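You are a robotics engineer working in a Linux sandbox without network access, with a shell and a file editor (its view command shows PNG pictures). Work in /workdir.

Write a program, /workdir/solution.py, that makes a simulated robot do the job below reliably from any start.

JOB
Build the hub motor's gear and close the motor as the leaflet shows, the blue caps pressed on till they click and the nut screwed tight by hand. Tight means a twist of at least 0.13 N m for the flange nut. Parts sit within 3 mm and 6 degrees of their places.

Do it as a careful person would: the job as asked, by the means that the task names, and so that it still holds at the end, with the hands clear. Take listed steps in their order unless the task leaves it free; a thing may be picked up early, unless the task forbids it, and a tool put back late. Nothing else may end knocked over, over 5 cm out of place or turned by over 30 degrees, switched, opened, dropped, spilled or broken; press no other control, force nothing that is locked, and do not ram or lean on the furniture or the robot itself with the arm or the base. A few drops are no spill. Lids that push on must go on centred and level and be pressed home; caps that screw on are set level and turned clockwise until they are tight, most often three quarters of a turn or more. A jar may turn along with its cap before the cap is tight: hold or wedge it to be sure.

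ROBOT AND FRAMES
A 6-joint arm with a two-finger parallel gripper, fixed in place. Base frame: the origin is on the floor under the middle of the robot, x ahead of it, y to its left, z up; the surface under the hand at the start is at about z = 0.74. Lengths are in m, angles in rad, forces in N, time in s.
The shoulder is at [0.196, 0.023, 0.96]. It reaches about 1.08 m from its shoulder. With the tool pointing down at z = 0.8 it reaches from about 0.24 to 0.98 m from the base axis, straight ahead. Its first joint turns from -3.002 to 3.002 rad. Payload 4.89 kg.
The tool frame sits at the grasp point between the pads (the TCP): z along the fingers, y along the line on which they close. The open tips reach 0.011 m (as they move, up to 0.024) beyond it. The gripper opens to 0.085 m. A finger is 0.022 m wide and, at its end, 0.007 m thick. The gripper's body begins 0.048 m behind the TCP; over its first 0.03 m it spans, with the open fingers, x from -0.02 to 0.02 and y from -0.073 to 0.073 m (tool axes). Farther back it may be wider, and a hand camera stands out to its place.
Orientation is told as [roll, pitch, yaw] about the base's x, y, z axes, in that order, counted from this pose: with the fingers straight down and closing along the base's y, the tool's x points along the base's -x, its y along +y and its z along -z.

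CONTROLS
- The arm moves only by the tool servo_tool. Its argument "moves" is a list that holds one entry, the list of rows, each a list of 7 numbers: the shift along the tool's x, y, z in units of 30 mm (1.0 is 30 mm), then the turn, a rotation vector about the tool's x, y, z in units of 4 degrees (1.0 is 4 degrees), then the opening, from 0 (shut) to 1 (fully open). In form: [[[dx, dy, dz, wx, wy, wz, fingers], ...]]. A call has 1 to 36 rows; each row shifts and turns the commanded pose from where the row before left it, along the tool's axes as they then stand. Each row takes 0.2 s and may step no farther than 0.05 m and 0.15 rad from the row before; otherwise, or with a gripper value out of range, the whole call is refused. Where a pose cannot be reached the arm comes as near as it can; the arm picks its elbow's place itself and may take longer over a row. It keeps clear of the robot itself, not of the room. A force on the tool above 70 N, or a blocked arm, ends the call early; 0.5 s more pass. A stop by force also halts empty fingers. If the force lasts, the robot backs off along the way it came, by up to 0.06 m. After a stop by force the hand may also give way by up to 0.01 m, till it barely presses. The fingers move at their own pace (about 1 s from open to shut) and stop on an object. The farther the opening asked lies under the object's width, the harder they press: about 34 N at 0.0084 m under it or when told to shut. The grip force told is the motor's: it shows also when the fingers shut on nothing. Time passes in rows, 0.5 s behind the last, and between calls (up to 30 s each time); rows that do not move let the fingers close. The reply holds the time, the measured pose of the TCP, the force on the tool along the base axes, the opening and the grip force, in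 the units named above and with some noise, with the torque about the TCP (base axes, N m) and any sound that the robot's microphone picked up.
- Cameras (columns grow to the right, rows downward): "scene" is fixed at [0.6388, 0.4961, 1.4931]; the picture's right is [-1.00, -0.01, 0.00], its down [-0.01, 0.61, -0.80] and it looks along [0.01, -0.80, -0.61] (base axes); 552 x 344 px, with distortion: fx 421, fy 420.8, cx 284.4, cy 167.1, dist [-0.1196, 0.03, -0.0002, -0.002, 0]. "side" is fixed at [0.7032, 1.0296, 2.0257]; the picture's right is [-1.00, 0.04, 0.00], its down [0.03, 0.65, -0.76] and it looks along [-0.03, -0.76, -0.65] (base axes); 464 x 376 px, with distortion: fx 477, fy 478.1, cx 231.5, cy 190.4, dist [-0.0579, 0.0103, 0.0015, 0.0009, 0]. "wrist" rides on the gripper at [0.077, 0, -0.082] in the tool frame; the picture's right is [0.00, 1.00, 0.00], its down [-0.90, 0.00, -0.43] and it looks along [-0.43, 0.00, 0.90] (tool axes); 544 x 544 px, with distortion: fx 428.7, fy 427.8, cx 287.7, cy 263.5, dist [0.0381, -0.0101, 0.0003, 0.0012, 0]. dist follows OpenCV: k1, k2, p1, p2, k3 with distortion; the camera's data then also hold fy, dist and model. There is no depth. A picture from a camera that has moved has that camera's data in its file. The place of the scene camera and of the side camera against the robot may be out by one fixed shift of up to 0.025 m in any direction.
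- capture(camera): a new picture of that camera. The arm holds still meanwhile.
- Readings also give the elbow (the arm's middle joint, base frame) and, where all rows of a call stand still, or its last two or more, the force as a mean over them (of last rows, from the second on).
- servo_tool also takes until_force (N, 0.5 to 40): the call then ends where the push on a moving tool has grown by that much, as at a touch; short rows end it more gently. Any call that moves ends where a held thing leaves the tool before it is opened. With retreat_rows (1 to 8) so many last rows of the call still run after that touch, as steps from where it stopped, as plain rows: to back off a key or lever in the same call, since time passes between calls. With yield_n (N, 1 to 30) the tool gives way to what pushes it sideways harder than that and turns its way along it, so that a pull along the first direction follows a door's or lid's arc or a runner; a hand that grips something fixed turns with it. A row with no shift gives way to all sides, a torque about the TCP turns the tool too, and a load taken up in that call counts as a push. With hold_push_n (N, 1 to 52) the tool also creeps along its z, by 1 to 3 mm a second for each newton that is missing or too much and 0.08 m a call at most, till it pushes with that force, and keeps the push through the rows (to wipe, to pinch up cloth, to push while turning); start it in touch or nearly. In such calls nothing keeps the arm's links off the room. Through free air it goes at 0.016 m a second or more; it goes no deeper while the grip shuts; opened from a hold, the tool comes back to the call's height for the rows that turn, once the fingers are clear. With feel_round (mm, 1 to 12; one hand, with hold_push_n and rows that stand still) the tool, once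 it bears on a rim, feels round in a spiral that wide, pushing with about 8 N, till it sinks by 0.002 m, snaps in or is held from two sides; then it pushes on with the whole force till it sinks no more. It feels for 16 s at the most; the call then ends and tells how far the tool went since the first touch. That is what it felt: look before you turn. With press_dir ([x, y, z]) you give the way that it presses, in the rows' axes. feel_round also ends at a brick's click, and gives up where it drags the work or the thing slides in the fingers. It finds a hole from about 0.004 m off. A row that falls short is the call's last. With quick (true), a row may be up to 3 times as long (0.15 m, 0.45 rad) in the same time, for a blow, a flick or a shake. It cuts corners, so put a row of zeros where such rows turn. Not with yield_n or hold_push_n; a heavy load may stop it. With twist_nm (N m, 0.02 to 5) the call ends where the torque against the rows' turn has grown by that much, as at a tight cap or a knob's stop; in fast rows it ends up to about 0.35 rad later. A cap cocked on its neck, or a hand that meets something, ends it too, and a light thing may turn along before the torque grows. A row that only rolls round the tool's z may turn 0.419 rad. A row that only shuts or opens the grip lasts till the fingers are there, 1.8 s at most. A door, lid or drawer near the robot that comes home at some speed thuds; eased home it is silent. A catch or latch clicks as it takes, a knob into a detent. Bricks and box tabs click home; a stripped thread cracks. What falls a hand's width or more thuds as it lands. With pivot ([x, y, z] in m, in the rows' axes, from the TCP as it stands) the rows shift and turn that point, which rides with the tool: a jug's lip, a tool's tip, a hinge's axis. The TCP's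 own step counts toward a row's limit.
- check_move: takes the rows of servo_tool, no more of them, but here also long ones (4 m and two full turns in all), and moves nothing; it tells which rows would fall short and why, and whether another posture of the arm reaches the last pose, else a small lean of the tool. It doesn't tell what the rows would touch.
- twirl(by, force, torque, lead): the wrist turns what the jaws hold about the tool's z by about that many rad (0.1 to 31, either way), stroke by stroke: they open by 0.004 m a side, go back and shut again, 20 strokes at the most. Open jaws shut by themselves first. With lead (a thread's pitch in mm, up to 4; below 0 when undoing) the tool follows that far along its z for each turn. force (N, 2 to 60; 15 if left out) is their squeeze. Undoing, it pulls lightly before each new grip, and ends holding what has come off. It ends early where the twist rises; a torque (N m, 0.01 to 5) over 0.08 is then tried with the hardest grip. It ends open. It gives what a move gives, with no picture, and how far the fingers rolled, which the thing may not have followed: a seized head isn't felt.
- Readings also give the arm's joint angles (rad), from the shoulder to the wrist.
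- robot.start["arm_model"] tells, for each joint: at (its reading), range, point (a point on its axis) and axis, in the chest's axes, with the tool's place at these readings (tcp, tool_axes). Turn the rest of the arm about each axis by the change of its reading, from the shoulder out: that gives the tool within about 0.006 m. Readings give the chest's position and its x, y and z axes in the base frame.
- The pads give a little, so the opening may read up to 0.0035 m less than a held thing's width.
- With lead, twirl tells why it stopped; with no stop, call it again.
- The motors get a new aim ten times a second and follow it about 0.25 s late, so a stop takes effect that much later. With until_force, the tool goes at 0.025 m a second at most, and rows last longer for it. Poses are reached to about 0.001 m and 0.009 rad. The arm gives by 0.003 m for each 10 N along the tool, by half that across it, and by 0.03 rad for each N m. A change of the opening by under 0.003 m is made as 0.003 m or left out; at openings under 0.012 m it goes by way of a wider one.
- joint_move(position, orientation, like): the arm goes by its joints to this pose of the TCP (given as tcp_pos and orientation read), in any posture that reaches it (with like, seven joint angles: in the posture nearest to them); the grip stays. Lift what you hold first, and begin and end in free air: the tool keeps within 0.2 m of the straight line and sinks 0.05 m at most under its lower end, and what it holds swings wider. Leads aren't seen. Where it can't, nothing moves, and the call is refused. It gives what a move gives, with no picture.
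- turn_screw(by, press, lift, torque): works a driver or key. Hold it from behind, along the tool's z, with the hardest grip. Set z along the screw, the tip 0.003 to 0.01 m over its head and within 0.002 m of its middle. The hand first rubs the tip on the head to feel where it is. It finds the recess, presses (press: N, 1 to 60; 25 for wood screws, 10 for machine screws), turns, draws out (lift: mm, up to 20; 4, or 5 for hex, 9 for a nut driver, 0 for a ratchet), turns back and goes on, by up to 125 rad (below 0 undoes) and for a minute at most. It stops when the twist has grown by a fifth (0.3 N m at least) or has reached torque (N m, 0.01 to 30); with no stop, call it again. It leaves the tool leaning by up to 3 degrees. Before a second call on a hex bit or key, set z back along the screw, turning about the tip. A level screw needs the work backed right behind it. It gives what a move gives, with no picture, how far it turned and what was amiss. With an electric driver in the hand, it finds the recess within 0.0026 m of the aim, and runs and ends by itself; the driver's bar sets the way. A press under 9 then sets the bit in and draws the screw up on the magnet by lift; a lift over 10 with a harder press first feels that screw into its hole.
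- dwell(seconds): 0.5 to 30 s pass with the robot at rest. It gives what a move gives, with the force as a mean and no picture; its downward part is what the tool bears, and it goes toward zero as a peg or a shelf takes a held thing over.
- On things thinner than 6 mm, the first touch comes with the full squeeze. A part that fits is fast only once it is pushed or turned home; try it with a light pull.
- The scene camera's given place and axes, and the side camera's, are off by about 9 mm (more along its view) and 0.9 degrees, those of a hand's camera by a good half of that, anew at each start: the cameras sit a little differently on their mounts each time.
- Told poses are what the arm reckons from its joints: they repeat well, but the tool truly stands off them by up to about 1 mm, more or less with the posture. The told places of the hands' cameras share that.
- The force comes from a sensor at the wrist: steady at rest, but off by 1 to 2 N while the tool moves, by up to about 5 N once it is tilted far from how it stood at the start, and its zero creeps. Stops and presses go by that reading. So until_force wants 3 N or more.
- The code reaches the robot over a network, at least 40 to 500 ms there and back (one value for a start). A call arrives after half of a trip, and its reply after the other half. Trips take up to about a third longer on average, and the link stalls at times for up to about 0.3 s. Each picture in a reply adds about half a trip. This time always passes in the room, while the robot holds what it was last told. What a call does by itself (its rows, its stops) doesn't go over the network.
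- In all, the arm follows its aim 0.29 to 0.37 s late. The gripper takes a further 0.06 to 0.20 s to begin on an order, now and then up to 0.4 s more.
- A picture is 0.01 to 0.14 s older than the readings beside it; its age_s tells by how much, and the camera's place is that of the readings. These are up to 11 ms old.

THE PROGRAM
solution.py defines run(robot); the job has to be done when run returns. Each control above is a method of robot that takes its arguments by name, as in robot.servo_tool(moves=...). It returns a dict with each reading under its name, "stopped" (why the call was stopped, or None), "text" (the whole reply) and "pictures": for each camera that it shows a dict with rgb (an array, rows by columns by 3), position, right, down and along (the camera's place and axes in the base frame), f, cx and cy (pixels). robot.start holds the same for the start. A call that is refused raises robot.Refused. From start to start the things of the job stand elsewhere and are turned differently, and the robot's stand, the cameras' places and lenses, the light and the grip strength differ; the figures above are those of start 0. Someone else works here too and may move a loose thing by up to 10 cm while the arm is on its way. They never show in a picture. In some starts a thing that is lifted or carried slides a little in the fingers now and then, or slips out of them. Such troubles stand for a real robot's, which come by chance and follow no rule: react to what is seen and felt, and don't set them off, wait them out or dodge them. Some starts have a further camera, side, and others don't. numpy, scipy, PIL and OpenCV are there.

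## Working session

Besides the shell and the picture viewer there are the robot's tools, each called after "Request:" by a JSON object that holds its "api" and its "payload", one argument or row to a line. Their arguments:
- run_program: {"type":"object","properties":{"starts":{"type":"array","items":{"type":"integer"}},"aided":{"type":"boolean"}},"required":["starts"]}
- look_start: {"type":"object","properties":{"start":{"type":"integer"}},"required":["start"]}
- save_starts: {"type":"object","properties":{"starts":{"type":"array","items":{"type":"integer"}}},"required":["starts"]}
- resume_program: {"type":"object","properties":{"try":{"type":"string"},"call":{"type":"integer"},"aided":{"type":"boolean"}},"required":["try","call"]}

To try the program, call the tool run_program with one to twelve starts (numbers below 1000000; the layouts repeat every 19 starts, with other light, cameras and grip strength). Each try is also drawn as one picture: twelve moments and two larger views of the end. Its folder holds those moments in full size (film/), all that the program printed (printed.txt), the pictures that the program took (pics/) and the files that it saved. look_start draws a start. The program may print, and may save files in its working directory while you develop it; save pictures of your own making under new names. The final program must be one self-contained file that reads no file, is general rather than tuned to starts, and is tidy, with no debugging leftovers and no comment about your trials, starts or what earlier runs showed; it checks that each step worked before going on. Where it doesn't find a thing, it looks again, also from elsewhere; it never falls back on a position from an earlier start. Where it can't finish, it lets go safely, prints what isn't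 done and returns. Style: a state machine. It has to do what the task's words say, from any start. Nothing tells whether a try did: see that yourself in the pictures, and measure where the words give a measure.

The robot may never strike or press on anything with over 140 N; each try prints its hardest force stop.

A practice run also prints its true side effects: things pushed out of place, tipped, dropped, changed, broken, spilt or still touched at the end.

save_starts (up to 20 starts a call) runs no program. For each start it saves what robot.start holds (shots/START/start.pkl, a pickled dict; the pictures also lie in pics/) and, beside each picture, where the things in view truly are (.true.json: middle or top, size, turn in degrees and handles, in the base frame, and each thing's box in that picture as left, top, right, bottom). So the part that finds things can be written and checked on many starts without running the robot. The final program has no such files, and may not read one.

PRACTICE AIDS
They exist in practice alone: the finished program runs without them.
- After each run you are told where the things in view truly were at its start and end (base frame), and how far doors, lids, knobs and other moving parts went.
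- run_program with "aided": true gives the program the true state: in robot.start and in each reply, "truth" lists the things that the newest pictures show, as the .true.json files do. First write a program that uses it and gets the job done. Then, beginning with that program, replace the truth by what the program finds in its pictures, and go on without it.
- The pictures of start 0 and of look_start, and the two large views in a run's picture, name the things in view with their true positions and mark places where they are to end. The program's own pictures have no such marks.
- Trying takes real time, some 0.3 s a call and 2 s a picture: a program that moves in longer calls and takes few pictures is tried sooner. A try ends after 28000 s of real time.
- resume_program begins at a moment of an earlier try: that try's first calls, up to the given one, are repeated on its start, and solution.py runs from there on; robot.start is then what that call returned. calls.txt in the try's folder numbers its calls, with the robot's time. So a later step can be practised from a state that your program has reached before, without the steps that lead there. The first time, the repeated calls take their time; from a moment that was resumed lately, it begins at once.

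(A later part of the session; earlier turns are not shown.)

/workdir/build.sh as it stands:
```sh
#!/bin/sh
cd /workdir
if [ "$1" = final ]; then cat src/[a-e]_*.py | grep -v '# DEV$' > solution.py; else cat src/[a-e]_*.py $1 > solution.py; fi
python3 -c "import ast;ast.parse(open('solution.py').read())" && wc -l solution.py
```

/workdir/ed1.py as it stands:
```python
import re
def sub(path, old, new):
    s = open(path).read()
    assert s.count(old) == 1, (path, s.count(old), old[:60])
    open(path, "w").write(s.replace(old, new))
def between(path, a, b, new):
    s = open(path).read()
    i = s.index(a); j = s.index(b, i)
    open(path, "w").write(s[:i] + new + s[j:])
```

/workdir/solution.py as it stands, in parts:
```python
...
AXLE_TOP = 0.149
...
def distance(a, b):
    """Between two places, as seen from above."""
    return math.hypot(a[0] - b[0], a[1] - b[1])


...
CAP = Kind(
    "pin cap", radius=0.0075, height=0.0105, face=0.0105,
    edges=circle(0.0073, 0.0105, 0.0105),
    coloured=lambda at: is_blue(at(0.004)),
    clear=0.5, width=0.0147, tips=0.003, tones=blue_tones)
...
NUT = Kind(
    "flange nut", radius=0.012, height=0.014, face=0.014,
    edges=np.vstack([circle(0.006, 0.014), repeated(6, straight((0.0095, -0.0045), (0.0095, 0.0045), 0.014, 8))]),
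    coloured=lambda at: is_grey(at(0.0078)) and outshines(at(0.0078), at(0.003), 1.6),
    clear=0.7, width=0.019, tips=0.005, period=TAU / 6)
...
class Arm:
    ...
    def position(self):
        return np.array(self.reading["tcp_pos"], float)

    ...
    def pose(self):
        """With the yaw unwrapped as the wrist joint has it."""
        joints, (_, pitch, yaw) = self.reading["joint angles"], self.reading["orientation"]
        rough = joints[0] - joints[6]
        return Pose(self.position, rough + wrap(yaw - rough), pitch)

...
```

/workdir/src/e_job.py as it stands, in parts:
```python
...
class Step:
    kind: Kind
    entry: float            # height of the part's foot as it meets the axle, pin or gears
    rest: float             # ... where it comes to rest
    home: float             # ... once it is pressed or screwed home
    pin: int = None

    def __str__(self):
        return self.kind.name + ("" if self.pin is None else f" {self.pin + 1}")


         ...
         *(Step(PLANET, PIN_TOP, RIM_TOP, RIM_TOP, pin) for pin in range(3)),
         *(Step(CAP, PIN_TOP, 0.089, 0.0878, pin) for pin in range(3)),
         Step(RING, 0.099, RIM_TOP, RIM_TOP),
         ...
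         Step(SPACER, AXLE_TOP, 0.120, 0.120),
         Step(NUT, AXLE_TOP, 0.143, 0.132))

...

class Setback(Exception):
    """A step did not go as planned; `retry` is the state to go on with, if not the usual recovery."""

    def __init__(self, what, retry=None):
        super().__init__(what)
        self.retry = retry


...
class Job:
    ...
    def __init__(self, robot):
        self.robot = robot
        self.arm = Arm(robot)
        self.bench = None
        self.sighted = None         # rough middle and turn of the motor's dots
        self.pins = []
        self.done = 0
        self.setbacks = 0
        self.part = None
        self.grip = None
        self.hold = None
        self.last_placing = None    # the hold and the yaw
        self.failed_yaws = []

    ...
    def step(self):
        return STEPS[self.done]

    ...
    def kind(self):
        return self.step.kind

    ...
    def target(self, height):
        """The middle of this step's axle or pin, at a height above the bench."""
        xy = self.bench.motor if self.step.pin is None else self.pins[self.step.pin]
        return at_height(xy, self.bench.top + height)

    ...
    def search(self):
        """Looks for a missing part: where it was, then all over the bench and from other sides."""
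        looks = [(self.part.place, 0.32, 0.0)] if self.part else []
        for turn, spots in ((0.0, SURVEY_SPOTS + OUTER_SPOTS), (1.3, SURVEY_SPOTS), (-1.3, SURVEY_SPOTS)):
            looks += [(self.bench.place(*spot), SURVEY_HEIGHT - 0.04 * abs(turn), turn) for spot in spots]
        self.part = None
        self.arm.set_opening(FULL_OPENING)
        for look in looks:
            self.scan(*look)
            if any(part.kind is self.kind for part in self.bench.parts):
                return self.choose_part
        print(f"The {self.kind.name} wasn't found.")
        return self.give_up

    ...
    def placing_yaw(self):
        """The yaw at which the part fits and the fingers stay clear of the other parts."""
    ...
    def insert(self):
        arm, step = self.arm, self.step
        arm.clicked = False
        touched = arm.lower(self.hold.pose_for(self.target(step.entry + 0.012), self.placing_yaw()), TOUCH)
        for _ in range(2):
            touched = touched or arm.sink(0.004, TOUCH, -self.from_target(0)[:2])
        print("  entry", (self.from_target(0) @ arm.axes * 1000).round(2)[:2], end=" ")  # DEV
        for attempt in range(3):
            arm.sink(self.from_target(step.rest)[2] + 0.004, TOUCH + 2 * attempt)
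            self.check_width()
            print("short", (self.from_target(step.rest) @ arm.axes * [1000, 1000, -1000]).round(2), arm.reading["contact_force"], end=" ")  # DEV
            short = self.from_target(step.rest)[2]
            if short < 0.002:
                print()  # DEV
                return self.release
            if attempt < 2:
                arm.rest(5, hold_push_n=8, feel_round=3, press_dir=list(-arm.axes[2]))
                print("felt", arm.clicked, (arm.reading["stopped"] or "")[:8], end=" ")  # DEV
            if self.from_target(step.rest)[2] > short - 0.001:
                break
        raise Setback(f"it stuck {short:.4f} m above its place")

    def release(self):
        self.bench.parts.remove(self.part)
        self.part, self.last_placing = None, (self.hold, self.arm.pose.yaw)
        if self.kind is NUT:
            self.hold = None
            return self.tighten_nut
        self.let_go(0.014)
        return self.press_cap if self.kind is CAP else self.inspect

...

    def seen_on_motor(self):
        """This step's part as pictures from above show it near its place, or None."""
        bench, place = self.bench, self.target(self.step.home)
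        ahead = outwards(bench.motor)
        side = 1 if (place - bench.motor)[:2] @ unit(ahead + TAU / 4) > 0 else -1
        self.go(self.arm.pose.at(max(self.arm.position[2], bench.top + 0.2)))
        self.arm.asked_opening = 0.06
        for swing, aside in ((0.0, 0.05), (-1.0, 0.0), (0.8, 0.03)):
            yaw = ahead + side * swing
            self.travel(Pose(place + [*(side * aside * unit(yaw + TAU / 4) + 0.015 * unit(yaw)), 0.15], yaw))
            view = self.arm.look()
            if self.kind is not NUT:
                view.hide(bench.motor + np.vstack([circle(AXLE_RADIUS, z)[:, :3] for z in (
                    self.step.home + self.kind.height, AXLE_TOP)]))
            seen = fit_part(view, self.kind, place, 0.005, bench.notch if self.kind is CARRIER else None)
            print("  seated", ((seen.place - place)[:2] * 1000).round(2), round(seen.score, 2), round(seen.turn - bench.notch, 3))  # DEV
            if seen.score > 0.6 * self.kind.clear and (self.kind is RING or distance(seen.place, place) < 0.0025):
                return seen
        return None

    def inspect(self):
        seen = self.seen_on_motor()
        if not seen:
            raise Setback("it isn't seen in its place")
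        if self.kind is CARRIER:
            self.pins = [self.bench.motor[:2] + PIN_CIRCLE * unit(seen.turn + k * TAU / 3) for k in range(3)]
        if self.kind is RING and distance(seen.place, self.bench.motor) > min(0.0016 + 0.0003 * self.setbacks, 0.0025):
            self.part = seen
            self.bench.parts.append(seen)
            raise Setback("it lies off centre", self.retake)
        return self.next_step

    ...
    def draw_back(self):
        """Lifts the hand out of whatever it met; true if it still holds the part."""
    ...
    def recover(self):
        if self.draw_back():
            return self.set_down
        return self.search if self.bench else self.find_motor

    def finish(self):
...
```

View /workdir/v/a.png

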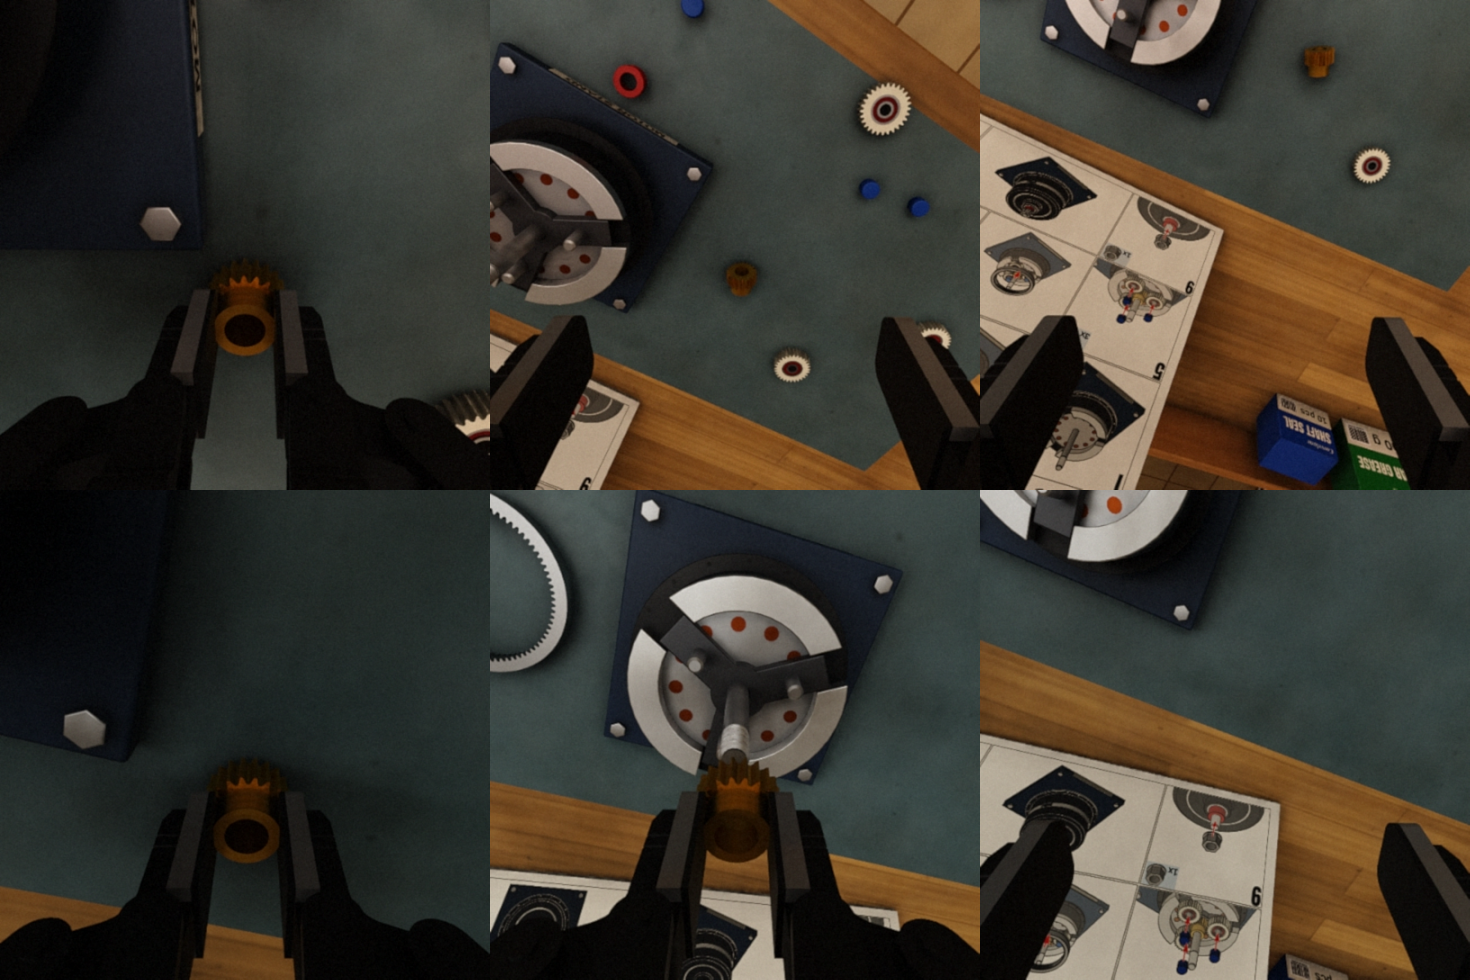

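```bash
cd /workdir && cat > ed2.py <<'EOF'
from ed1 import *
J = "src/e_job.py"
s = open(J).read()
import re
s = re.sub(r"print\((.*)  # DEV$", r"log(\1  # DEV", s, flags=re.M)
s = s.replace("class Setback(Exception):", '''def log(*a, **k):  # DEV
    with open("log.txt", "a") as f:  # DEV
        print(*a, **k, file=f)  # DEV
  # DEV
  # DEV
class Setback(Exception):''')
open(J, "w").write(s)
sub(J, '''log("   at", self.arm.reading["clock"], state.__name__)  # DEV''',
 '''log(f"!! {self.step}: {setback} at", self.arm.reading["clock"], state.__name__, self.bench and (round(distance(self.arm.position, self.bench.motor), 3), round(self.arm.position[2] - self.bench.top, 3)), self.arm.position.round(3))  # DEV''')
sub(J, "    pin: int = None\n", "    pin: int = None\n    slack: float = 0.004    # how far above its rest it may be let go\n")
sub(J, "0.089, 0.0878, pin)", "0.089, 0.0878, pin, slack=0.002)")
sub(J, "0.143, 0.132))", "0.143, 0.132, slack=0.002))")
sub(J, "if short < 0.002:", "if short < step.slack:")
sub(J, "min(0.0016 + 0.0003 * self.setbacks, 0.0025)", "min(0.0018 + 0.0002 * self.setbacks, 0.0025)")
sub(J, "    def seen_on_motor(self):", "    def seen_on_motor(self, height):")
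sub(J, "bench, place = self.bench, self.target(self.step.home)", "bench, place = self.bench, self.target(height)")
sub(J, "self.step.home + self.kind.height, AXLE_TOP)]))", "height + self.kind.height, AXLE_TOP)]))")
sub(J, "seen = self.seen_on_motor()", "seen = self.seen_on_motor(self.step.home)")
sub(J, '''        if self.draw_back():
            return self.set_down
        return self.search if self.bench else self.find_motor
''', '''        over_place = self.hold and distance(self.arm.position, self.target(0)) < self.kind.radius + 0.015
        if self.draw_back():
            return self.set_down
        if over_place and self.seen_on_motor(self.step.rest):
            self.bench.parts.remove(self.part)
            self.part = None
            return {CAP: self.press_cap, NUT: self.gauge_nut}.get(self.kind, self.inspect)
        return self.search if self.bench else self.find_motor
''')
sub(J, '''        self.part, self.last_placing = None, (self.hold, self.arm.pose.yaw)
''', "        self.part = None\n")
sub(J, '''        arm.clicked = False
        touched =''', '''        arm.clicked, self.last_placing = False, (self.hold, self.placing_yaw())
        touched =''')
sub(J, '''            print(f"The {self.kind.name} wasn't found.")''' [4:], '''        print(f"The {self.kind.name} wasn't found.")''')
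EOF
python3 ed2.py && ./build.sh && grep -n "log(" solution.py | head -30
```

```text
1326 solution.py
850:def log(*a, **k):  # DEV
900:                log(f"!! {self.step}: {setback} at", self.arm.reading["clock"], state.__name__, self.bench and (round(distance(self.arm.position, self.bench.motor), 3), round(self.arm.position[2] - self.bench.top, 3)), self.arm.position.round(3))  # DEV
1019:        log("motor", motor.round(4), "mount", self.arm.mount.round(4), round(fit[2], 2), np.degrees([notch, side]).round(1))  # DEV
1030:        log("leaflet", bench.leaflet)  # DEV
1038:        log("parts", len(self.bench.parts))  # DEV
1078:        log(self.step, "hover", ((seen.place - part.place) * 1000).round(1), round(seen.score, 2), "room", round(self.grip.room, 3), self.grip.plain, round(self.grip.pose.yaw, 2), self.grip.pose.pitch)  # DEV
1112:        log("  grip", (self.hold.offset * 1000).round(1), ((offset - self.hold.offset) * 1000).round(1), round(seen.score, 2), round(self.arm.opening, 4))  # DEV
1160:        log("  above", (slide * 1000).round(1), round(seen.score, 2), round(wrap(seen.turn - self.arm.pose.yaw - self.hold.turn, self.kind.period or 1e-9), 3), round(self.arm.opening, 4))  # DEV
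1175:        log("  entry", (self.from_target(0) @ arm.axes * 1000).round(2)[:2], end=" ")  # DEV
1179:            log("short", (self.from_target(step.rest) @ arm.axes * [1000, 1000, -1000]).round(2), arm.reading["contact_force"], end=" ")  # DEV
1182:                log()  # DEV
1186:                log("felt", arm.clicked, (arm.reading["stopped"] or "")[:8], end=" ")  # DEV
1206:        log("  touch", round((arm.position[2] - home.position[2]) * 1000, 1), end=" ")  # DEV
1210:        log("press", arm.clicked, round((arm.position[2] - home.position[2]) * 1000, 1), arm.reading["contact_force"])  # DEV
1222:            log("  twirl", arm.reading["stopped"], arm.position, arm.reading["ft_torque"], "crack" in arm.reading["text"], arm.opening)  # DEV
1235:        log("  nut proud", round(proud * 1000, 1))  # DEV
1258:            log("  seated", ((seen.place - place)[:2] * 1000).round(2), round(seen.score, 2), round(seen.turn - bench.notch, 3))  # DEV
```

Request:
{"api": "run_program", "payload": {
  "starts": [65,66,67,68,69,70,71,72,73,74,75,76]
}}

```text
start 65: the program ran to its end; ended at 890 s after 387 calls; force stops 0; side effects: none; picture: runs/018_start65/film.png
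truly, at the start (base frame, m): planet carrier middle [0.881, -0.191, 0.754], turned -32.0 degrees; sun gear middle [0.718, -0.105, 0.751], turned 70.0 degrees; planet gear middle [0.899, -0.044, 0.746], turned -152.0 degrees; planet gear middle [0.801, 0.079, 0.746], turned 59.0 degrees; planet gear middle [0.983, -0.16, 0.746], turned -153.0 degrees; ring gear middle [0.561, -0.492, 0.746], turned 52.0 degrees; motor cover middle [0.55, -0.181, 0.763], turned 107.0 degrees; axle spacer middle [0.367, -0.388, 0.746], turned -88.0 degrees; pin cap middle [0.746, -0.157, 0.745], turned 62.0 degrees; pin cap middle [0.857, -0.08, 0.745], turned -158.0 degrees; pin cap middle [0.781, -0.038, 0.745], turned -1.0 degrees; flange nut middle [0.485, -0.345, 0.747], turned -30.0 degrees
truly, at the end (base frame, m): planet carrier middle [0.688, -0.254, 0.82], turned -15.0 degrees; sun gear middle [0.686, -0.262, 0.826], turned 52.0 degrees; planet gear middle [0.694, -0.233, 0.821], turned -116.0 degrees; planet gear middle [0.657, -0.269, 0.821], turned 61.0 degrees; planet gear middle [0.707, -0.283, 0.821], turned 169.0 degrees; ring gear middle [0.686, -0.263, 0.822], turned 23.0 degrees; motor cover middle [0.686, -0.262, 0.838], turned 106.0 degrees; axle spacer middle [0.686, -0.262, 0.866], turned -58.0 degrees; pin cap middle [0.707, -0.283, 0.833], turned 137.0 degrees; flange nut middle [0.686, -0.262, 0.879], turned -23.0 degrees; hub motor leaflet middle [0.864, -0.502, 0.873], turned -127.0 degrees
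sun gear: the fingers closed to 0.0000 m
planet gear 2: stopped on the way: stopped in row 7: the held thing left the tool; the commanded pose is now the measured one
planet gear 3: stopped on the way: stopped in row 4: the held thing left the tool; the commanded pose is now the measured one
The gear is built and the motor is closed.

start 66: the program ran to its end; ended at 849 s after 389 calls; force stops 0; side effects: none; picture: runs/018_start66/film.png
truly, at the start (base frame, m): planet carrier middle [0.92, -0.143, 0.754], turned 53.0 degrees; sun gear middle [0.75, -0.092, 0.751], turned -59.0 degrees; planet gear middle [0.883, -0.04, 0.746], turned -2.0 degrees; planet gear middle [1.014, -0.066, 0.746], turned -81.0 degrees; planet gear middle [1.011, 0.065, 0.746], turned -105.0 degrees; ring gear middle [0.581, -0.448, 0.746], turned 6.0 degrees; motor cover middle [0.498, -0.644, 0.763], turned 161.0 degrees; axle spacer middle [0.5, -0.329, 0.746], turned -85.0 degrees; pin cap middle [0.642, -0.171, 0.745], turned -143.0 degrees; pin cap middle [0.745, 0.003, 0.745], turned -99.0 degrees; pin cap middle [0.858, 0.063, 0.745], turned 179.0 degrees; flange nut middle [0.798, -0.143, 0.747], turned -113.0 degrees
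truly, at the end (base frame, m): planet carrier middle [0.758, -0.254, 0.82], turned -15.0 degrees; sun gear middle [0.756, -0.262, 0.826], turned -74.0 degrees; planet gear middle [0.778, -0.283, 0.821], turned -47.0 degrees; planet gear middle [0.764, -0.233, 0.821], turned 174.0 degrees; planet gear middle [0.727, -0.269, 0.821], turned -90.0 degrees; ring gear middle [0.757, -0.262, 0.822], turned -31.0 degrees; motor cover middle [0.757, -0.262, 0.838], turned -167.0 degrees; axle spacer middle [0.756, -0.262, 0.866], turned -69.0 degrees; pin cap middle [0.777, -0.283, 0.833], turned -171.0 degrees; pin cap middle [0.764, -0.233, 0.833], turned 157.0 degrees; pin cap middle [0.727, -0.269, 0.833], turned -177.0 degrees; flange nut middle [0.757, -0.261, 0.879], turned 6.0 degrees; hub motor leaflet middle [0.944, -0.554, 0.873], turned -142.0 degrees
planet carrier: the fingers closed to 0.0000 m
The gear is built and the motor is closed.

start 67: the program ran to its end; ended at 837 s after 402 calls; force stops 0; side effects: none; picture: runs/018_start67/film.png
truly, at the start (base frame, m): planet carrier middle [0.863, -0.306, 0.754], turned 127.0 degrees; sun gear middle [0.593, -0.207, 0.751], turned -99.0 degrees; planet gear middle [0.793, -0.119, 0.746], turned -152.0 degrees; planet gear middle [0.824, 0.052, 0.746], turned -30.0 degrees; planet gear middle [0.978, -0.149, 0.746], turned -128.0 degrees; ring gear middle [0.56, -0.473, 0.746], turned -150.0 degrees; motor cover middle [0.339, -0.587, 0.763], turned 32.0 degrees; axle spacer middle [0.75, -0.347, 0.746], turned -75.0 degrees; pin cap middle [0.668, -0.151, 0.745], turned -118.0 degrees; pin cap middle [0.79, -0.042, 0.745], turned -96.0 degrees; pin cap middle [0.708,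 -0.083, 0.745], turned 106.0 degrees; flange nut middle [0.322, -0.355, 0.747], turned 43.0 degrees
truly, at the end (base frame, m): planet carrier middle [0.643, -0.299, 0.82], turned 105.0 degrees; sun gear middle [0.651, -0.297, 0.826], turned -82.0 degrees; planet gear middle [0.672, -0.318, 0.821], turned 168.0 degrees; planet gear middle [0.622, -0.305, 0.821], turned -14.0 degrees; planet gear middle [0.659, -0.269, 0.821], turned 143.0 degrees; ring gear middle [0.651, -0.297, 0.822], turned -104.0 degrees; motor cover middle [0.651, -0.297, 0.838], turned 72.0 degrees; axle spacer middle [0.651, -0.297, 0.866], turned 93.0 degrees; pin cap middle [0.672, -0.318, 0.833], turned 167.0 degrees; pin cap middle [0.622, -0.305, 0.833], turned -81.0 degrees; pin cap middle [0.659, -0.268, 0.833], turned 12.0 degrees; flange nut middle [0.651, -0.297, 0.879], turned 62.0 degrees; hub motor leaflet middle [0.937, -0.488, 0.873], turned -139.0 degrees
planet carrier: it isn't where it was seen
ring gear: it slid in the fingers
ring gear: it slid in the fingers
The gear is built and the motor is closed.

start 68: the program ran to its end; ended at 851 s after 356 calls; force stops 0; side effects: none; picture: runs/018_start68/film.png
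truly, at the start (base frame, m): planet carrier middle [0.708, -0.051, 0.754], turned -47.0 degrees; sun gear middle [0.633, -0.094, 0.751], turned -157.0 degrees; planet gear middle [0.869, -0.086, 0.746], turned -151.0 degrees; planet gear middle [0.794, 0.003, 0.746], turned 165.0 degrees; planet gear middle [0.989, -0.136, 0.746], turned -132.0 degrees; ring gear middle [0.508, -0.441, 0.746], turned -26.0 degrees; motor cover middle [0.291, -0.475, 0.763], turned 105.0 degrees; axle spacer middle [0.685, -0.168, 0.746], turned 14.0 degrees; pin cap middle [0.587, -0.199, 0.745], turned -30.0 degrees; pin cap middle [0.662, 0.027, 0.745], turned -83.0 degrees; pin cap middle [0.769, 0.071, 0.745], turned 48.0 degrees; flange nut middle [0.455, -0.306, 0.747], turned 157.0 degrees
truly, at the end (base frame, m): planet carrier middle [0.657, -0.302, 0.82], turned -135.0 degrees; sun gear middle [0.651, -0.297, 0.826], turned -177.0 degrees; planet gear middle [0.672, -0.318, 0.821], turned 172.0 degrees; planet gear middle [0.659, -0.268, 0.821], turned 61.0 degrees; planet gear middle [0.623, -0.305, 0.821], turned -109.0 degrees; ring gear middle [0.65, -0.297, 0.822], turned -55.0 degrees; motor cover middle [0.65, -0.297, 0.838], turned 146.0 degrees; axle spacer middle [0.651, -0.297, 0.866], turned 107.0 degrees; pin cap middle [0.672, -0.318, 0.833], turned -36.0 degrees; pin cap middle [0.659, -0.268, 0.833], turned 174.0 degrees; flange nut middle [0.651, -0.297, 0.879], turned 180.0 degrees; hub motor leaflet middle [0.864, -0.506, 0.873], turned -147.0 degrees
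planet gear 3: the fingers closed to 0.0000 m
The gear is built and the motor is closed.

start 69: the program ran to its end; ended at 812 s after 343 calls; force stops 0; side effects: none; picture: runs/018_start69/film.png
truly, at the start (base frame, m): planet carrier middle [0.879, -0.203, 0.754], turned -46.0 degrees; sun gear middle [0.72, -0.149, 0.751], turned 98.0 degrees; planet gear middle [0.735, -0.222, 0.746], turned 48.0 degrees; planet gear middle [0.897, -0.042, 0.746], turned 80.0 degrees; planet gear middle [0.954, -0.091, 0.746], turned -61.0 degrees; ring gear middle [0.505, -0.473, 0.746], turned 130.0 degrees; motor cover middle [0.287, -0.522, 0.763], turned -101.0 degrees; axle spacer middle [0.455, -0.642, 0.746], turned -170.0 degrees; pin cap middle [0.559, -0.255, 0.745], turned -112.0 degrees; pin cap middle [0.692, -0.089, 0.745], turned 24.0 degrees; pin cap middle [0.646, -0.067, 0.745], turned 95.0 degrees; flange nut middle [0.404, -0.335, 0.747], turned 176.0 degrees
truly, at the end (base frame, m): planet carrier middle [0.656, -0.302, 0.82], turned -135.0 degrees; sun gear middle [0.651, -0.297, 0.826], turned 86.0 degrees; planet gear middle [0.672, -0.317, 0.821], turned 131.0 degrees; planet gear middle [0.658, -0.268, 0.821], turned -24.0 degrees; planet gear middle [0.622, -0.305, 0.821], turned -38.0 degrees; ring gear middle [0.651, -0.296, 0.822], turned 102.0 degrees; motor cover middle [0.65, -0.297, 0.838], turned -61.0 degrees; axle spacer middle [0.651, -0.297, 0.866], turned -137.0 degrees; pin cap middle [0.672, -0.318, 0.833], turned -125.0 degrees; pin cap middle [0.658, -0.268, 0.833], turned -74.0 degrees; pin cap middle [0.622, -0.305, 0.833], turned 118.0 degrees; flange nut middle [0.651, -0.297, 0.879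], turned -177.0 degrees; hub motor leaflet middle [0.832, -0.554, 0.873], turned -139.0 degrees
The gear is built and the motor is closed.

start 70: the program ran to its end; ended at 839 s after 331 calls; force stops 0; side effects: none; picture: runs/018_start70/film.png
truly, at the start (base frame, m): planet carrier middle [0.608, -0.122, 0.754], turned 100.0 degrees; sun gear middle [0.846, -0.165, 0.751], turned -23.0 degrees; planet gear middle [0.794, -0.101, 0.746], turned -5.0 degrees; planet gear middle [0.828, 0.051, 0.746], turned -7.0 degrees; planet gear middle [0.866, -0.048, 0.746], turned -152.0 degrees; ring gear middle [0.574, -0.39, 0.746], turned 140.0 degrees; motor cover middle [0.433, -0.539, 0.763], turned -150.0 degrees; axle spacer middle [0.524, -0.198, 0.746], turned 73.0 degrees; pin cap middle [0.687, -0.054, 0.745], turned 27.0 degrees; pin cap middle [0.736, -0.031, 0.745], turned 135.0 degrees; pin cap middle [0.778, 0.077, 0.745], turned -143.0 degrees; flange nut middle [0.445, -0.241, 0.747], turned -76.0 degrees
truly, at the end (base frame, m): planet carrier middle [0.678, -0.264, 0.82], turned 105.0 degrees; sun gear middle [0.686, -0.262, 0.826], turned -32.0 degrees; planet gear middle [0.707, -0.283, 0.821], turned -41.0 degrees; planet gear middle [0.657, -0.269, 0.821], turned 9.0 degrees; planet gear middle [0.694, -0.233, 0.821], turned 110.0 degrees; ring gear middle [0.687, -0.262, 0.822], turned 163.0 degrees; motor cover middle [0.686, -0.262, 0.838], turned -120.0 degrees; axle spacer middle [0.686, -0.262, 0.866], turned 73.0 degrees; pin cap middle [0.707, -0.283, 0.833], turned -12.0 degrees; pin cap middle [0.693, -0.233, 0.833], turned 29.0 degrees; pin cap middle [0.657, -0.269, 0.833], turned -136.0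 degrees; flange nut middle [0.686, -0.261, 0.879], turned -54.0 degrees; hub motor leaflet middle [0.97, -0.443, 0.873], turned -119.0 degrees
The gear is built and the motor is closed.

start 71: the program ran to its end; ended at 901 s after 456 calls; force stops 0; side effects: none; picture: runs/018_start71/film.png
truly, at the start (base frame, m): planet carrier middle [0.794, 0.201, 0.754], turned -20.0 degrees; sun gear middle [0.569, 0.036, 0.751], turned 138.0 degrees; planet gear middle [0.77, -0.066, 0.746], turned -22.0 degrees; planet gear middle [0.745, 0.082, 0.746], turned 53.0 degrees; planet gear middle [0.905, 0.0, 0.746], turned 88.0 degrees; ring gear middle [0.459, -0.306, 0.746], turned -55.0 degrees; motor cover middle [0.282, -0.398, 0.763], turned 151.0 degrees; axle spacer middle [0.389, -0.151, 0.746], turned 53.0 degrees; pin cap middle [0.482, -0.073, 0.745], turned -98.0 degrees; pin cap middle [0.592, -0.004, 0.745], turned 160.0 degrees; pin cap middle [0.68, 0.049, 0.745], turned -59.0 degrees; flange nut middle [0.265, -0.174, 0.747], turned -71.0 degrees
truly, at the end (base frame, m): planet carrier middle [0.585, -0.162, 0.82], turned -135.0 degrees; sun gear middle [0.58, -0.156, 0.826], turned 130.0 degrees; planet gear middle [0.601, -0.177, 0.821], turned -58.0 degrees; planet gear middle [0.587, -0.127, 0.821], turned -59.0 degrees; planet gear middle [0.551, -0.164, 0.821], turned 104.0 degrees; ring gear middle [0.58, -0.156, 0.822], turned -74.0 degrees; motor cover middle [0.58, -0.156, 0.838], turned -166.0 degrees; axle spacer middle [0.58, -0.155, 0.866], turned 59.0 degrees; pin cap middle [0.601, -0.177, 0.833], turned -134.0 degrees; pin cap middle [0.587, -0.127, 0.833], turned 25.0 degrees; pin cap middle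 [0.551, -0.164, 0.833], turned -51.0 degrees; flange nut middle [0.265, -0.174, 0.747], turned -71.0 degrees
ring gear: it slid in the fingers
flange nut: the fingers closed to 0.0000 m
flange nut: the fingers closed to 0.0000 m
flange nut: the fingers closed to 0.0000 m
flange nut: the fingers closed to 0.0000 m
flange nut: the fingers closed to 0.0000 m
flange nut: the fingers closed to 0.0000 m
flange nut: the fingers closed to 0.0000 m
flange nut: the fingers closed to 0.0000 m
flange nut: the fingers closed to 0.0000 m
flange nut: the fingers closed to 0.0000 m
Not done: flange nut

start 72: the program ran to its end; ended at 801 s after 341 calls; force stops 0; side effects: none; picture: runs/018_start72/film.png
truly, at the start (base frame, m): planet carrier middle [0.792, -0.074, 0.754], turned 137.0 degrees; sun gear middle [0.636, -0.1, 0.751], turned -132.0 degrees; planet gear middle [0.7, 0.004, 0.746], turned -146.0 degrees; planet gear middle [0.653, 0.058, 0.746], turned -145.0 degrees; planet gear middle [0.802, 0.065, 0.746], turned -150.0 degrees; ring gear middle [0.509, -0.394, 0.746], turned -136.0 degrees; motor cover middle [0.339, -0.331, 0.763], turned 145.0 degrees; axle spacer middle [0.477, -0.264, 0.746], turned 29.0 degrees; pin cap middle [0.4, -0.076, 0.745], turned -79.0 degrees; pin cap middle [0.529, -0.05, 0.745], turned 32.0 degrees; pin cap middle [0.671, 0.154, 0.745], turned -176.0 degrees; flange nut middle [0.385, -0.138, 0.747], turned -97.0 degrees
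truly, at the end (base frame, m): planet carrier middle [0.537, -0.193, 0.82], turned 105.0 degrees; sun gear middle [0.545, -0.191, 0.826], turned -48.0 degrees; planet gear middle [0.566, -0.212, 0.821], turned 170.0 degrees; planet gear middle [0.552, -0.162, 0.821], turned 107.0 degrees; planet gear middle [0.516, -0.199, 0.821], turned -142.0 degrees; ring gear middle [0.544, -0.191, 0.822], turned -164.0 degrees; motor cover middle [0.544, -0.191, 0.838], turned 176.0 degrees; axle spacer middle [0.545, -0.191, 0.866], turned -37.0 degrees; pin cap middle [0.552, -0.162, 0.833], turned -169.0 degrees; pin cap middle [0.566, -0.212, 0.833], turned 32.0 degrees; pin cap middle [0.516, -0.199, 0.833], turned -177.0 degrees; flange nut middle [0.545, -0.191, 0.879], turned -82.0 degrees; hub motor leaflet middle [0.679, -0.502, 0.873], turned -130.0 degrees
planet gear 2: it isn't where it was seen
The gear is built and the motor is closed.

start 73: the program ran to its end; ended at 839 s after 385 calls; force stops 0; side effects: none; picture: runs/018_start73/film.png
truly, at the start (base frame, m): planet carrier middle [0.856, 0.05, 0.754], turned -48.0 degrees; sun gear middle [0.814, -0.249, 0.751], turned -89.0 degrees; planet gear middle [0.847, -0.106, 0.746], turned 114.0 degrees; planet gear middle [0.91, -0.068, 0.746], turned 154.0 degrees; planet gear middle [0.949, -0.144, 0.746], turned 72.0 degrees; ring gear middle [0.633, -0.556, 0.746], turned -103.0 degrees; motor cover middle [0.453, -0.477, 0.763], turned -57.0 degrees; axle spacer middle [0.711, -0.208, 0.746], turned 151.0 degrees; pin cap middle [0.698, -0.126, 0.745], turned -98.0 degrees; pin cap middle [0.811, -0.136, 0.745], turned -50.0 degrees; pin cap middle [0.83, -0.025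, 0.745], turned -4.0 degrees; flange nut middle [0.513, -0.282, 0.747], turned 38.0 degrees
truly, at the end (base frame, m): planet carrier middle [0.691, -0.338, 0.82], turned -135.0 degrees; sun gear middle [0.686, -0.332, 0.826], turned -103.0 degrees; planet gear middle [0.707, -0.354, 0.821], turned 76.0 degrees; planet gear middle [0.657, -0.341, 0.821], turned 173.0 degrees; planet gear middle [0.693, -0.303, 0.821], turned -24.0 degrees; ring gear middle [0.687, -0.333, 0.822], turned -130.0 degrees; motor cover middle [0.686, -0.333, 0.838], turned -33.0 degrees; axle spacer middle [0.686, -0.332, 0.866], turned -114.0 degrees; pin cap middle [0.707, -0.354, 0.833], turned -123.0 degrees; pin cap middle [0.693, -0.303, 0.833], turned -144.0 degrees; pin cap middle [0.657, -0.34, 0.833], turned 9.0 degrees; flange nut middle [0.686, -0.332, 0.879], turned 32.0 degrees; hub motor leaflet middle [0.916, -0.591, 0.873], turned -127.0 degrees
planet carrier: stopped on the way: stopped in row 6: the held thing left the tool; the commanded pose is now the measured one
planet gear 2: it slid in the fingers
axle spacer: it slid in the fingers
The gear is built and the motor is closed.

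start 74: the program ran to its end; ended at 1060 s after 420 calls; force stops 0; side effects: none; picture: runs/018_start74/film.png
truly, at the start (base frame, m): planet carrier middle [0.91, -0.126, 0.754], turned 161.0 degrees; sun gear middle [0.669, -0.014, 0.751], turned 136.0 degrees; planet gear middle [0.812, 0.072, 0.746], turned -115.0 degrees; planet gear middle [0.979, 0.114, 0.746], turned 8.0 degrees; planet gear middle [1.007, -0.035, 0.746], turned 60.0 degrees; ring gear middle [0.563, -0.441, 0.746], turned 43.0 degrees; motor cover middle [0.358, -0.358, 0.763], turned -76.0 degrees; axle spacer middle [0.539, -0.316, 0.746], turned -161.0 degrees; pin cap middle [0.727, -0.072, 0.745], turned 180.0 degrees; pin cap middle [0.775, -0.054, 0.745], turned 32.0 degrees; pin cap middle [0.761, 0.118, 0.745], turned -131.0 degrees; flange nut middle [0.568, -0.113, 0.747], turned 134.0 degrees
truly, at the end (base frame, m): planet carrier middle [0.679, -0.193, 0.82], turned 105.0 degrees; sun gear middle [0.686, -0.19, 0.826], turned 120.0 degrees; planet gear middle [0.707, -0.211, 0.821], turned -167.0 degrees; planet gear middle [0.658, -0.198, 0.821], turned 30.0 degrees; planet gear middle [0.694, -0.162, 0.821], turned -44.0 degrees; ring gear middle [0.686, -0.191, 0.822], turned 12.0 degrees; motor cover middle [0.685, -0.191, 0.838], turned -40.0 degrees; axle spacer middle [0.686, -0.19, 0.866], turned -147.0 degrees; pin cap middle [0.708, -0.212, 0.833], turned -98.0 degrees; pin cap middle [0.694, -0.161, 0.833], turned -65.0 degrees; pin cap middle [0.657, -0.198, 0.833], turned -123.0 degrees; flange nut middle [0.686, -0.191, 0.879], turned 129.0 degrees; hub motor leaflet middle [0.88, -0.439, 0.873], turned -134.0 degrees
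ring gear: it lies off centre
ring gear: it lies off centre
ring gear: it lies off centre
The gear is built and the motor is closed.

start 75: the program ran to its end; ended at 1095 s after 494 calls; force stops 0; side effects: none; picture: runs/018_start75/film.png
truly, at the start (base frame, m): planet carrier middle [0.769, -0.267, 0.754], turned -65.0 degrees; sun gear middle [0.635, -0.165, 0.751], turned 140.0 degrees; planet gear middle [0.651, 0.045, 0.746], turned -171.0 degrees; planet gear middle [0.774, 0.091, 0.746], turned 45.0 degrees; planet gear middle [0.926, -0.296, 0.746], turned -109.0 degrees; ring gear middle [0.531, -0.469, 0.746], turned 103.0 degrees; motor cover middle [0.337, -0.647, 0.763], turned -177.0 degrees; axle spacer middle [0.367, -0.371, 0.746], turned 44.0 degrees; pin cap middle [0.496, -0.093, 0.745], turned -59.0 degrees; pin cap middle [0.643, -0.04, 0.745], turned 104.0 degrees; pin cap middle [0.604, 0.011, 0.745], turned -98.0 degrees; flange nut middle [0.309, -0.297, 0.747], turned -26.0 degrees
truly, at the end (base frame, m): planet carrier middle [0.586, -0.303, 0.82], turned -135.0 degrees; sun gear middle [0.58, -0.297, 0.826], turned 93.0 degrees; planet gear middle [0.588, -0.268, 0.821], turned 77.0 degrees; planet gear middle [0.552, -0.305, 0.821], turned 53.0 degrees; planet gear middle [0.602, -0.318, 0.821], turned -52.0 degrees; ring gear middle [0.58, -0.298, 0.822], turned -41.0 degrees; motor cover middle [0.58, -0.297, 0.838], turned -140.0 degrees; axle spacer middle [0.58, -0.297, 0.866], turned 67.0 degrees; pin cap middle [0.602, -0.318, 0.833], turned -88.0 degrees; pin cap middle [0.588, -0.268, 0.833], turned 12.0 degrees; pin cap middle [0.551, -0.305, 0.833], turned -86.0 degrees;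 flange nut middle [0.58, -0.297, 0.879], turned 2.0 degrees; hub motor leaflet middle [0.784, -0.528, 0.873], turned -136.0 degrees
pin cap 3: the fingers closed to 0.0000 m
ring gear: it slid in the fingers
ring gear: it slid in the fingers
ring gear: it slid in the fingers
ring gear: it slid in the fingers
ring gear: it slid in the fingers
ring gear: it slid in the fingers
ring gear: it slid in the fingers
The gear is built and the motor is closed.

start 76: the program ran to its end; ended at 318 s after 152 calls; force stops 0; side effects: none; picture: runs/018_start76/film.png
truly, at the start (base frame, m): planet carrier middle [0.828, -0.262, 0.754], turned -133.0 degrees; sun gear middle [0.778, -0.194, 0.751], turned -133.0 degrees; planet gear middle [0.918, -0.157, 0.746], turned -8.0 degrees; planet gear middle [0.837, -0.106, 0.746], turned 93.0 degrees; planet gear middle [0.979, -0.183, 0.746], turned -134.0 degrees; ring gear middle [0.53, -0.396, 0.746], turned -105.0 degrees; motor cover middle [0.453, -0.585, 0.763], turned 96.0 degrees; axle spacer middle [0.536, -0.203, 0.746], turned -176.0 degrees; pin cap middle [0.74, -0.049, 0.745], turned 153.0 degrees; pin cap middle [0.625, -0.114, 0.745], turned -104.0 degrees; pin cap middle [0.756, -0.147, 0.745], turned 61.0 degrees; flange nut middle [0.583, -0.296, 0.747], turned -107.0 degrees
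truly, at the end (base frame, m): planet carrier middle [0.692, -0.338, 0.82], turned -135.0 degrees; sun gear middle [0.95, -0.167, 0.752], turned -137.0 degrees; planet gear middle [0.918, -0.157, 0.746], turned -8.0 degrees; planet gear middle [0.837, -0.106, 0.746], turned 93.0 degrees; planet gear middle [0.979, -0.183, 0.746], turned -134.0 degrees; ring gear middle [0.53, -0.396, 0.746], turned -105.0 degrees; motor cover middle [0.453, -0.585, 0.763], turned 96.0 degrees; axle spacer middle [0.536, -0.203, 0.746], turned -176.0 degrees; pin cap middle [0.74, -0.049, 0.745], turned 153.0 degrees; pin cap middle [0.625, -0.114, 0.745], turned -104.0 degrees; pin cap middle [0.756, -0.147, 0.745], turned 61.0 degrees; flange nut middle [0.583, -0.296, 0.747], turned -107.0 degrees; hub motor leaflet middle [0.843, -0.514, 0.873], turned -137.0 degrees
sun gear: stopped on the way: stopped in row 4: the held thing left the tool; the commanded pose is now the measured one
The sun gear wasn't found.
Not done: sun gear, planet gear 1, planet gear 2, planet gear 3, pin cap 1, pin cap 2, pin cap 3, ring gear, motor cover, axle spacer, flange nut
```

```bash
cd /workdir; ls runs/018_start71 | head; for d in runs/018_*; do echo == $d; grep -h '!!' $d/log.txt | sed 's/stopped on the way: //; s/; the commanded pose is now the measured one//; s/^.*!! //' | cut -c1-150 | head -4; done; tail -12 runs/018_start71/log.txt; grep -A22 "^ring" runs/018_start75/log.txt | grep -v "^pin\|^motor" | head -24
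```

```text
calls.txt
film
film.png
log.txt
pics
printed.txt
solution.py
== runs/018_start65
sun gear: the fingers closed to 0.0000 m at 133.4 take (0.16, np.float64(0.038)) [ 0.717 -0.104  0.779]
planet gear 2: stopped in row 7: the held thing left the tool at 272.6 carry (0.305, np.float64(0.197)) [ 0.898 -0.042  0.938]
planet gear 3: stopped in row 4: the held thing left the tool at 345.9 carry (0.36, np.float64(0.149)) [0.8  0.08 0.89]
== runs/018_start66
planet carrier: the fingers closed to 0.0000 m at 89.3 take (0.231, np.float64(0.027)) [ 0.952 -0.138  0.767]
== runs/018_start67
planet carrier: it isn't where it was seen at 77.6 approach (0.243, np.float64(0.098)) [ 0.894 -0.31   0.838]
ring gear: it slid in the fingers at 455.6 carry (0.053, np.float64(0.2)) [ 0.703 -0.29   0.94 ]
ring gear: it slid in the fingers at 488.5 carry (0.053, np.float64(0.2)) [ 0.703 -0.291  0.94 ]
== runs/018_start68
planet gear 3: the fingers closed to 0.0000 m at 262.5 take (0.372, np.float64(0.028)) [ 0.985 -0.134  0.768]
== runs/018_start69
== runs/018_start70
== runs/018_start71
ring gear: it slid in the fingers at 510.9 carry (0.052, np.float64(0.199)) [ 0.573 -0.208  0.939]
flange nut: the fingers closed to 0.0000 m at 665.8 take (0.315, np.float64(0.048)) [ 0.264 -0.174  0.788]
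flange nut: the fingers closed to 0.0000 m at 691.4 take (0.315, np.float64(0.045)) [ 0.265 -0.175  0.785]
flange nut: the fingers closed to 0.0000 m at 716.3 take (0.315, np.float64(0.046)) [ 0.265 -0.175  0.786]
== runs/018_start72
planet gear 2: it isn't where it was seen at 212.5 approach (0.272, np.float64(0.081)) [0.653 0.058 0.82 ]
== runs/018_start73
planet carrier: stopped in row 6: the held thing left the tool at 85.9 carry (0.435, np.float64(0.19)) [0.869 0.062 0.929]
planet gear 2: it slid in the fingers at 231.4 carry (0.03, np.float64(0.197)) [ 0.694 -0.304  0.937]
axle spacer: it slid in the fingers at 595.6 carry (0.001, np.float64(0.198)) [ 0.687 -0.333  0.937]
== runs/018_start74
ring gear: it lies off centre at 622.1 inspect (0.052, np.float64(0.224)) [ 0.686 -0.243  0.964]
ring gear: it lies off centre at 666.0 inspect (0.052, np.float64(0.225)) [ 0.686 -0.244  0.965]
ring gear: it lies off centre at 710.3 inspect (0.053, np.float64(0.225)) [ 0.686 -0.244  0.965]
== runs/018_start75
pin cap 3: the fingers closed to 0.0000 m at 465.1 take (0.309, np.float64(0.028)) [0.604 0.01  0.767]
ring gear: it slid in the fingers at 545.7 carry (0.052, np.float64(0.2)) [ 0.572 -0.349  0.939]
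ring gear: it slid in the fingers at 580.6 carry (0.052, np.float64(0.198)) [ 0.631 -0.292  0.938]
ring gear: it slid in the fingers at 616.7 carry (0.052, np.float64(0.2)) [ 0.631 -0.291  0.939]
== runs/018_start76
sun gear: stopped in row 4: the held thing left the tool at 144.6 carry (0.072, np.float64(0.21)) [ 0.725 -0.272  0.95 ]
flange nut hover [-0.3 -0.1  0. ] 0.82 room 0.152 True -0.7 0.0
!! flange nut: the fingers closed to 0.0000 m at 766.6 take (0.315, np.float64(0.044)) [ 0.264 -0.175  0.784]
flange nut hover [-0.5  0.   0. ] 0.81 room 0.152 True -0.69 0.0
!! flange nut: the fingers closed to 0.0000 m at 791.6 take (0.315, np.float64(0.048)) [ 0.265 -0.174  0.788]
flange nut hover [0.2 0.1 0. ] 0.82 room 0.152 True -0.7 0.0
!! flange nut: the fingers closed to 0.0000 m at 816.2 take (0.315, np.float64(0.046)) [ 0.264 -0.174  0.786]
flange nut hover [0.1 0.3 0. ] 0.82 room 0.152 True -0.69 0.0
!! flange nut: the fingers closed to 0.0000 m at 841.8 take (0.316, np.float64(0.048)) [ 0.264 -0.174  0.788]
flange nut hover [-0.5  0.3  0. ] 0.82 room 0.152 True -0.69 0.0
!! flange nut: the fingers closed to 0.0000 m at 867.3 take (0.315, np.float64(0.047)) [ 0.264 -0.174  0.787]
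flange nut hover [-0.1  0.   0. ] 0.8 room 0.152 True -0.69 0.0
!! flange nut: the fingers closed to 0.0000 m at 892.5 take (0.316, np.float64(0.045)) [ 0.264 -0.174  0.785]
ring gear hover [0.1 0.6 0. ] 0.82 room 0.087 True -0.79 0.35
  grip [-2.3 51.3 30.2] [-2.2 -0.6 -0.8] 0.86 0.0091
  above [-1.2  0.7 -0.2] 0.63 0.0 0.0095
!! ring gear: it slid in the fingers at 545.7 carry (0.052, np.float64(0.2)) [ 0.572 -0.349  0.939]
ring gear hover [ 3.2 -1.4  0. ] 0.93 room 0.026 True -0.92 0.35
  grip [ -1.9 -51.4  29.9] [-1.  -0.8 -0.4] 0.82 0.0091
  above [-2.  -0.7 -0.7] 0.47 -0.0 0.0095
!! ring gear: it slid in the fingers at 580.6 carry (0.052, np.float64(0.198)) [ 0.631 -0.292  0.938]
ring gear hover [3.3 0.8 0. ] 0.9 room 0.102 True -0.26 0.35
  grip [ -2.7 -51.3  29.9] [-0.6 -0.7 -0.2] 0.8 0.0091
  above [-2.1 -1.1 -0.8] 0.47 -0.0 0.0095
!! ring gear: it slid in the fingers at 616.7 carry (0.052, np.float64(0.2)) [ 0.631 -0.291  0.939]
ring gear hover [3.9 0.1 0. ] 0.91 room 0.102 True -0.26 0.35
  grip [ -2.1 -51.4  29.5] [-1.4 -1.  -0.5] 0.78 0.0091
  above [-2.1 -0.8 -0.7] 0.47 -0.0 0.0095
!! ring gear: it slid in the fingers at 653.3 carry (0.053, np.float64(0.201)) [ 0.631 -0.291  0.94 ]
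ring gear hover [3.9 0.4 0. ] 0.9 room 0.102 True -0.26 0.35
  grip [ -1.7 -51.3  30.3] [-2.1 -0.8 -0.8] 0.8 0.0091
  above [-2.1 -0.9 -0.5] 0.47 -0.0 0.0095
!! ring gear: it slid in the fingers at 690.0 carry (0.052, np.float64(0.201)) [ 0.631 -0.292  0.94 ]
ring gear hover [3.1 0.7 0. ] 0.89 room 0.102 True -0.26 0.35
  grip [ -2.4 -51.4  30.3] [-1.3 -0.8 -0.5] 0.78 0.0091
  above [-2.4 -1.  -0.8] 0.46 -0.0 0.0095
!! ring gear: it slid in the fingers at 726.7 carry (0.052, np.float64(0.2)) [ 0.631 -0.291  0.939]
```

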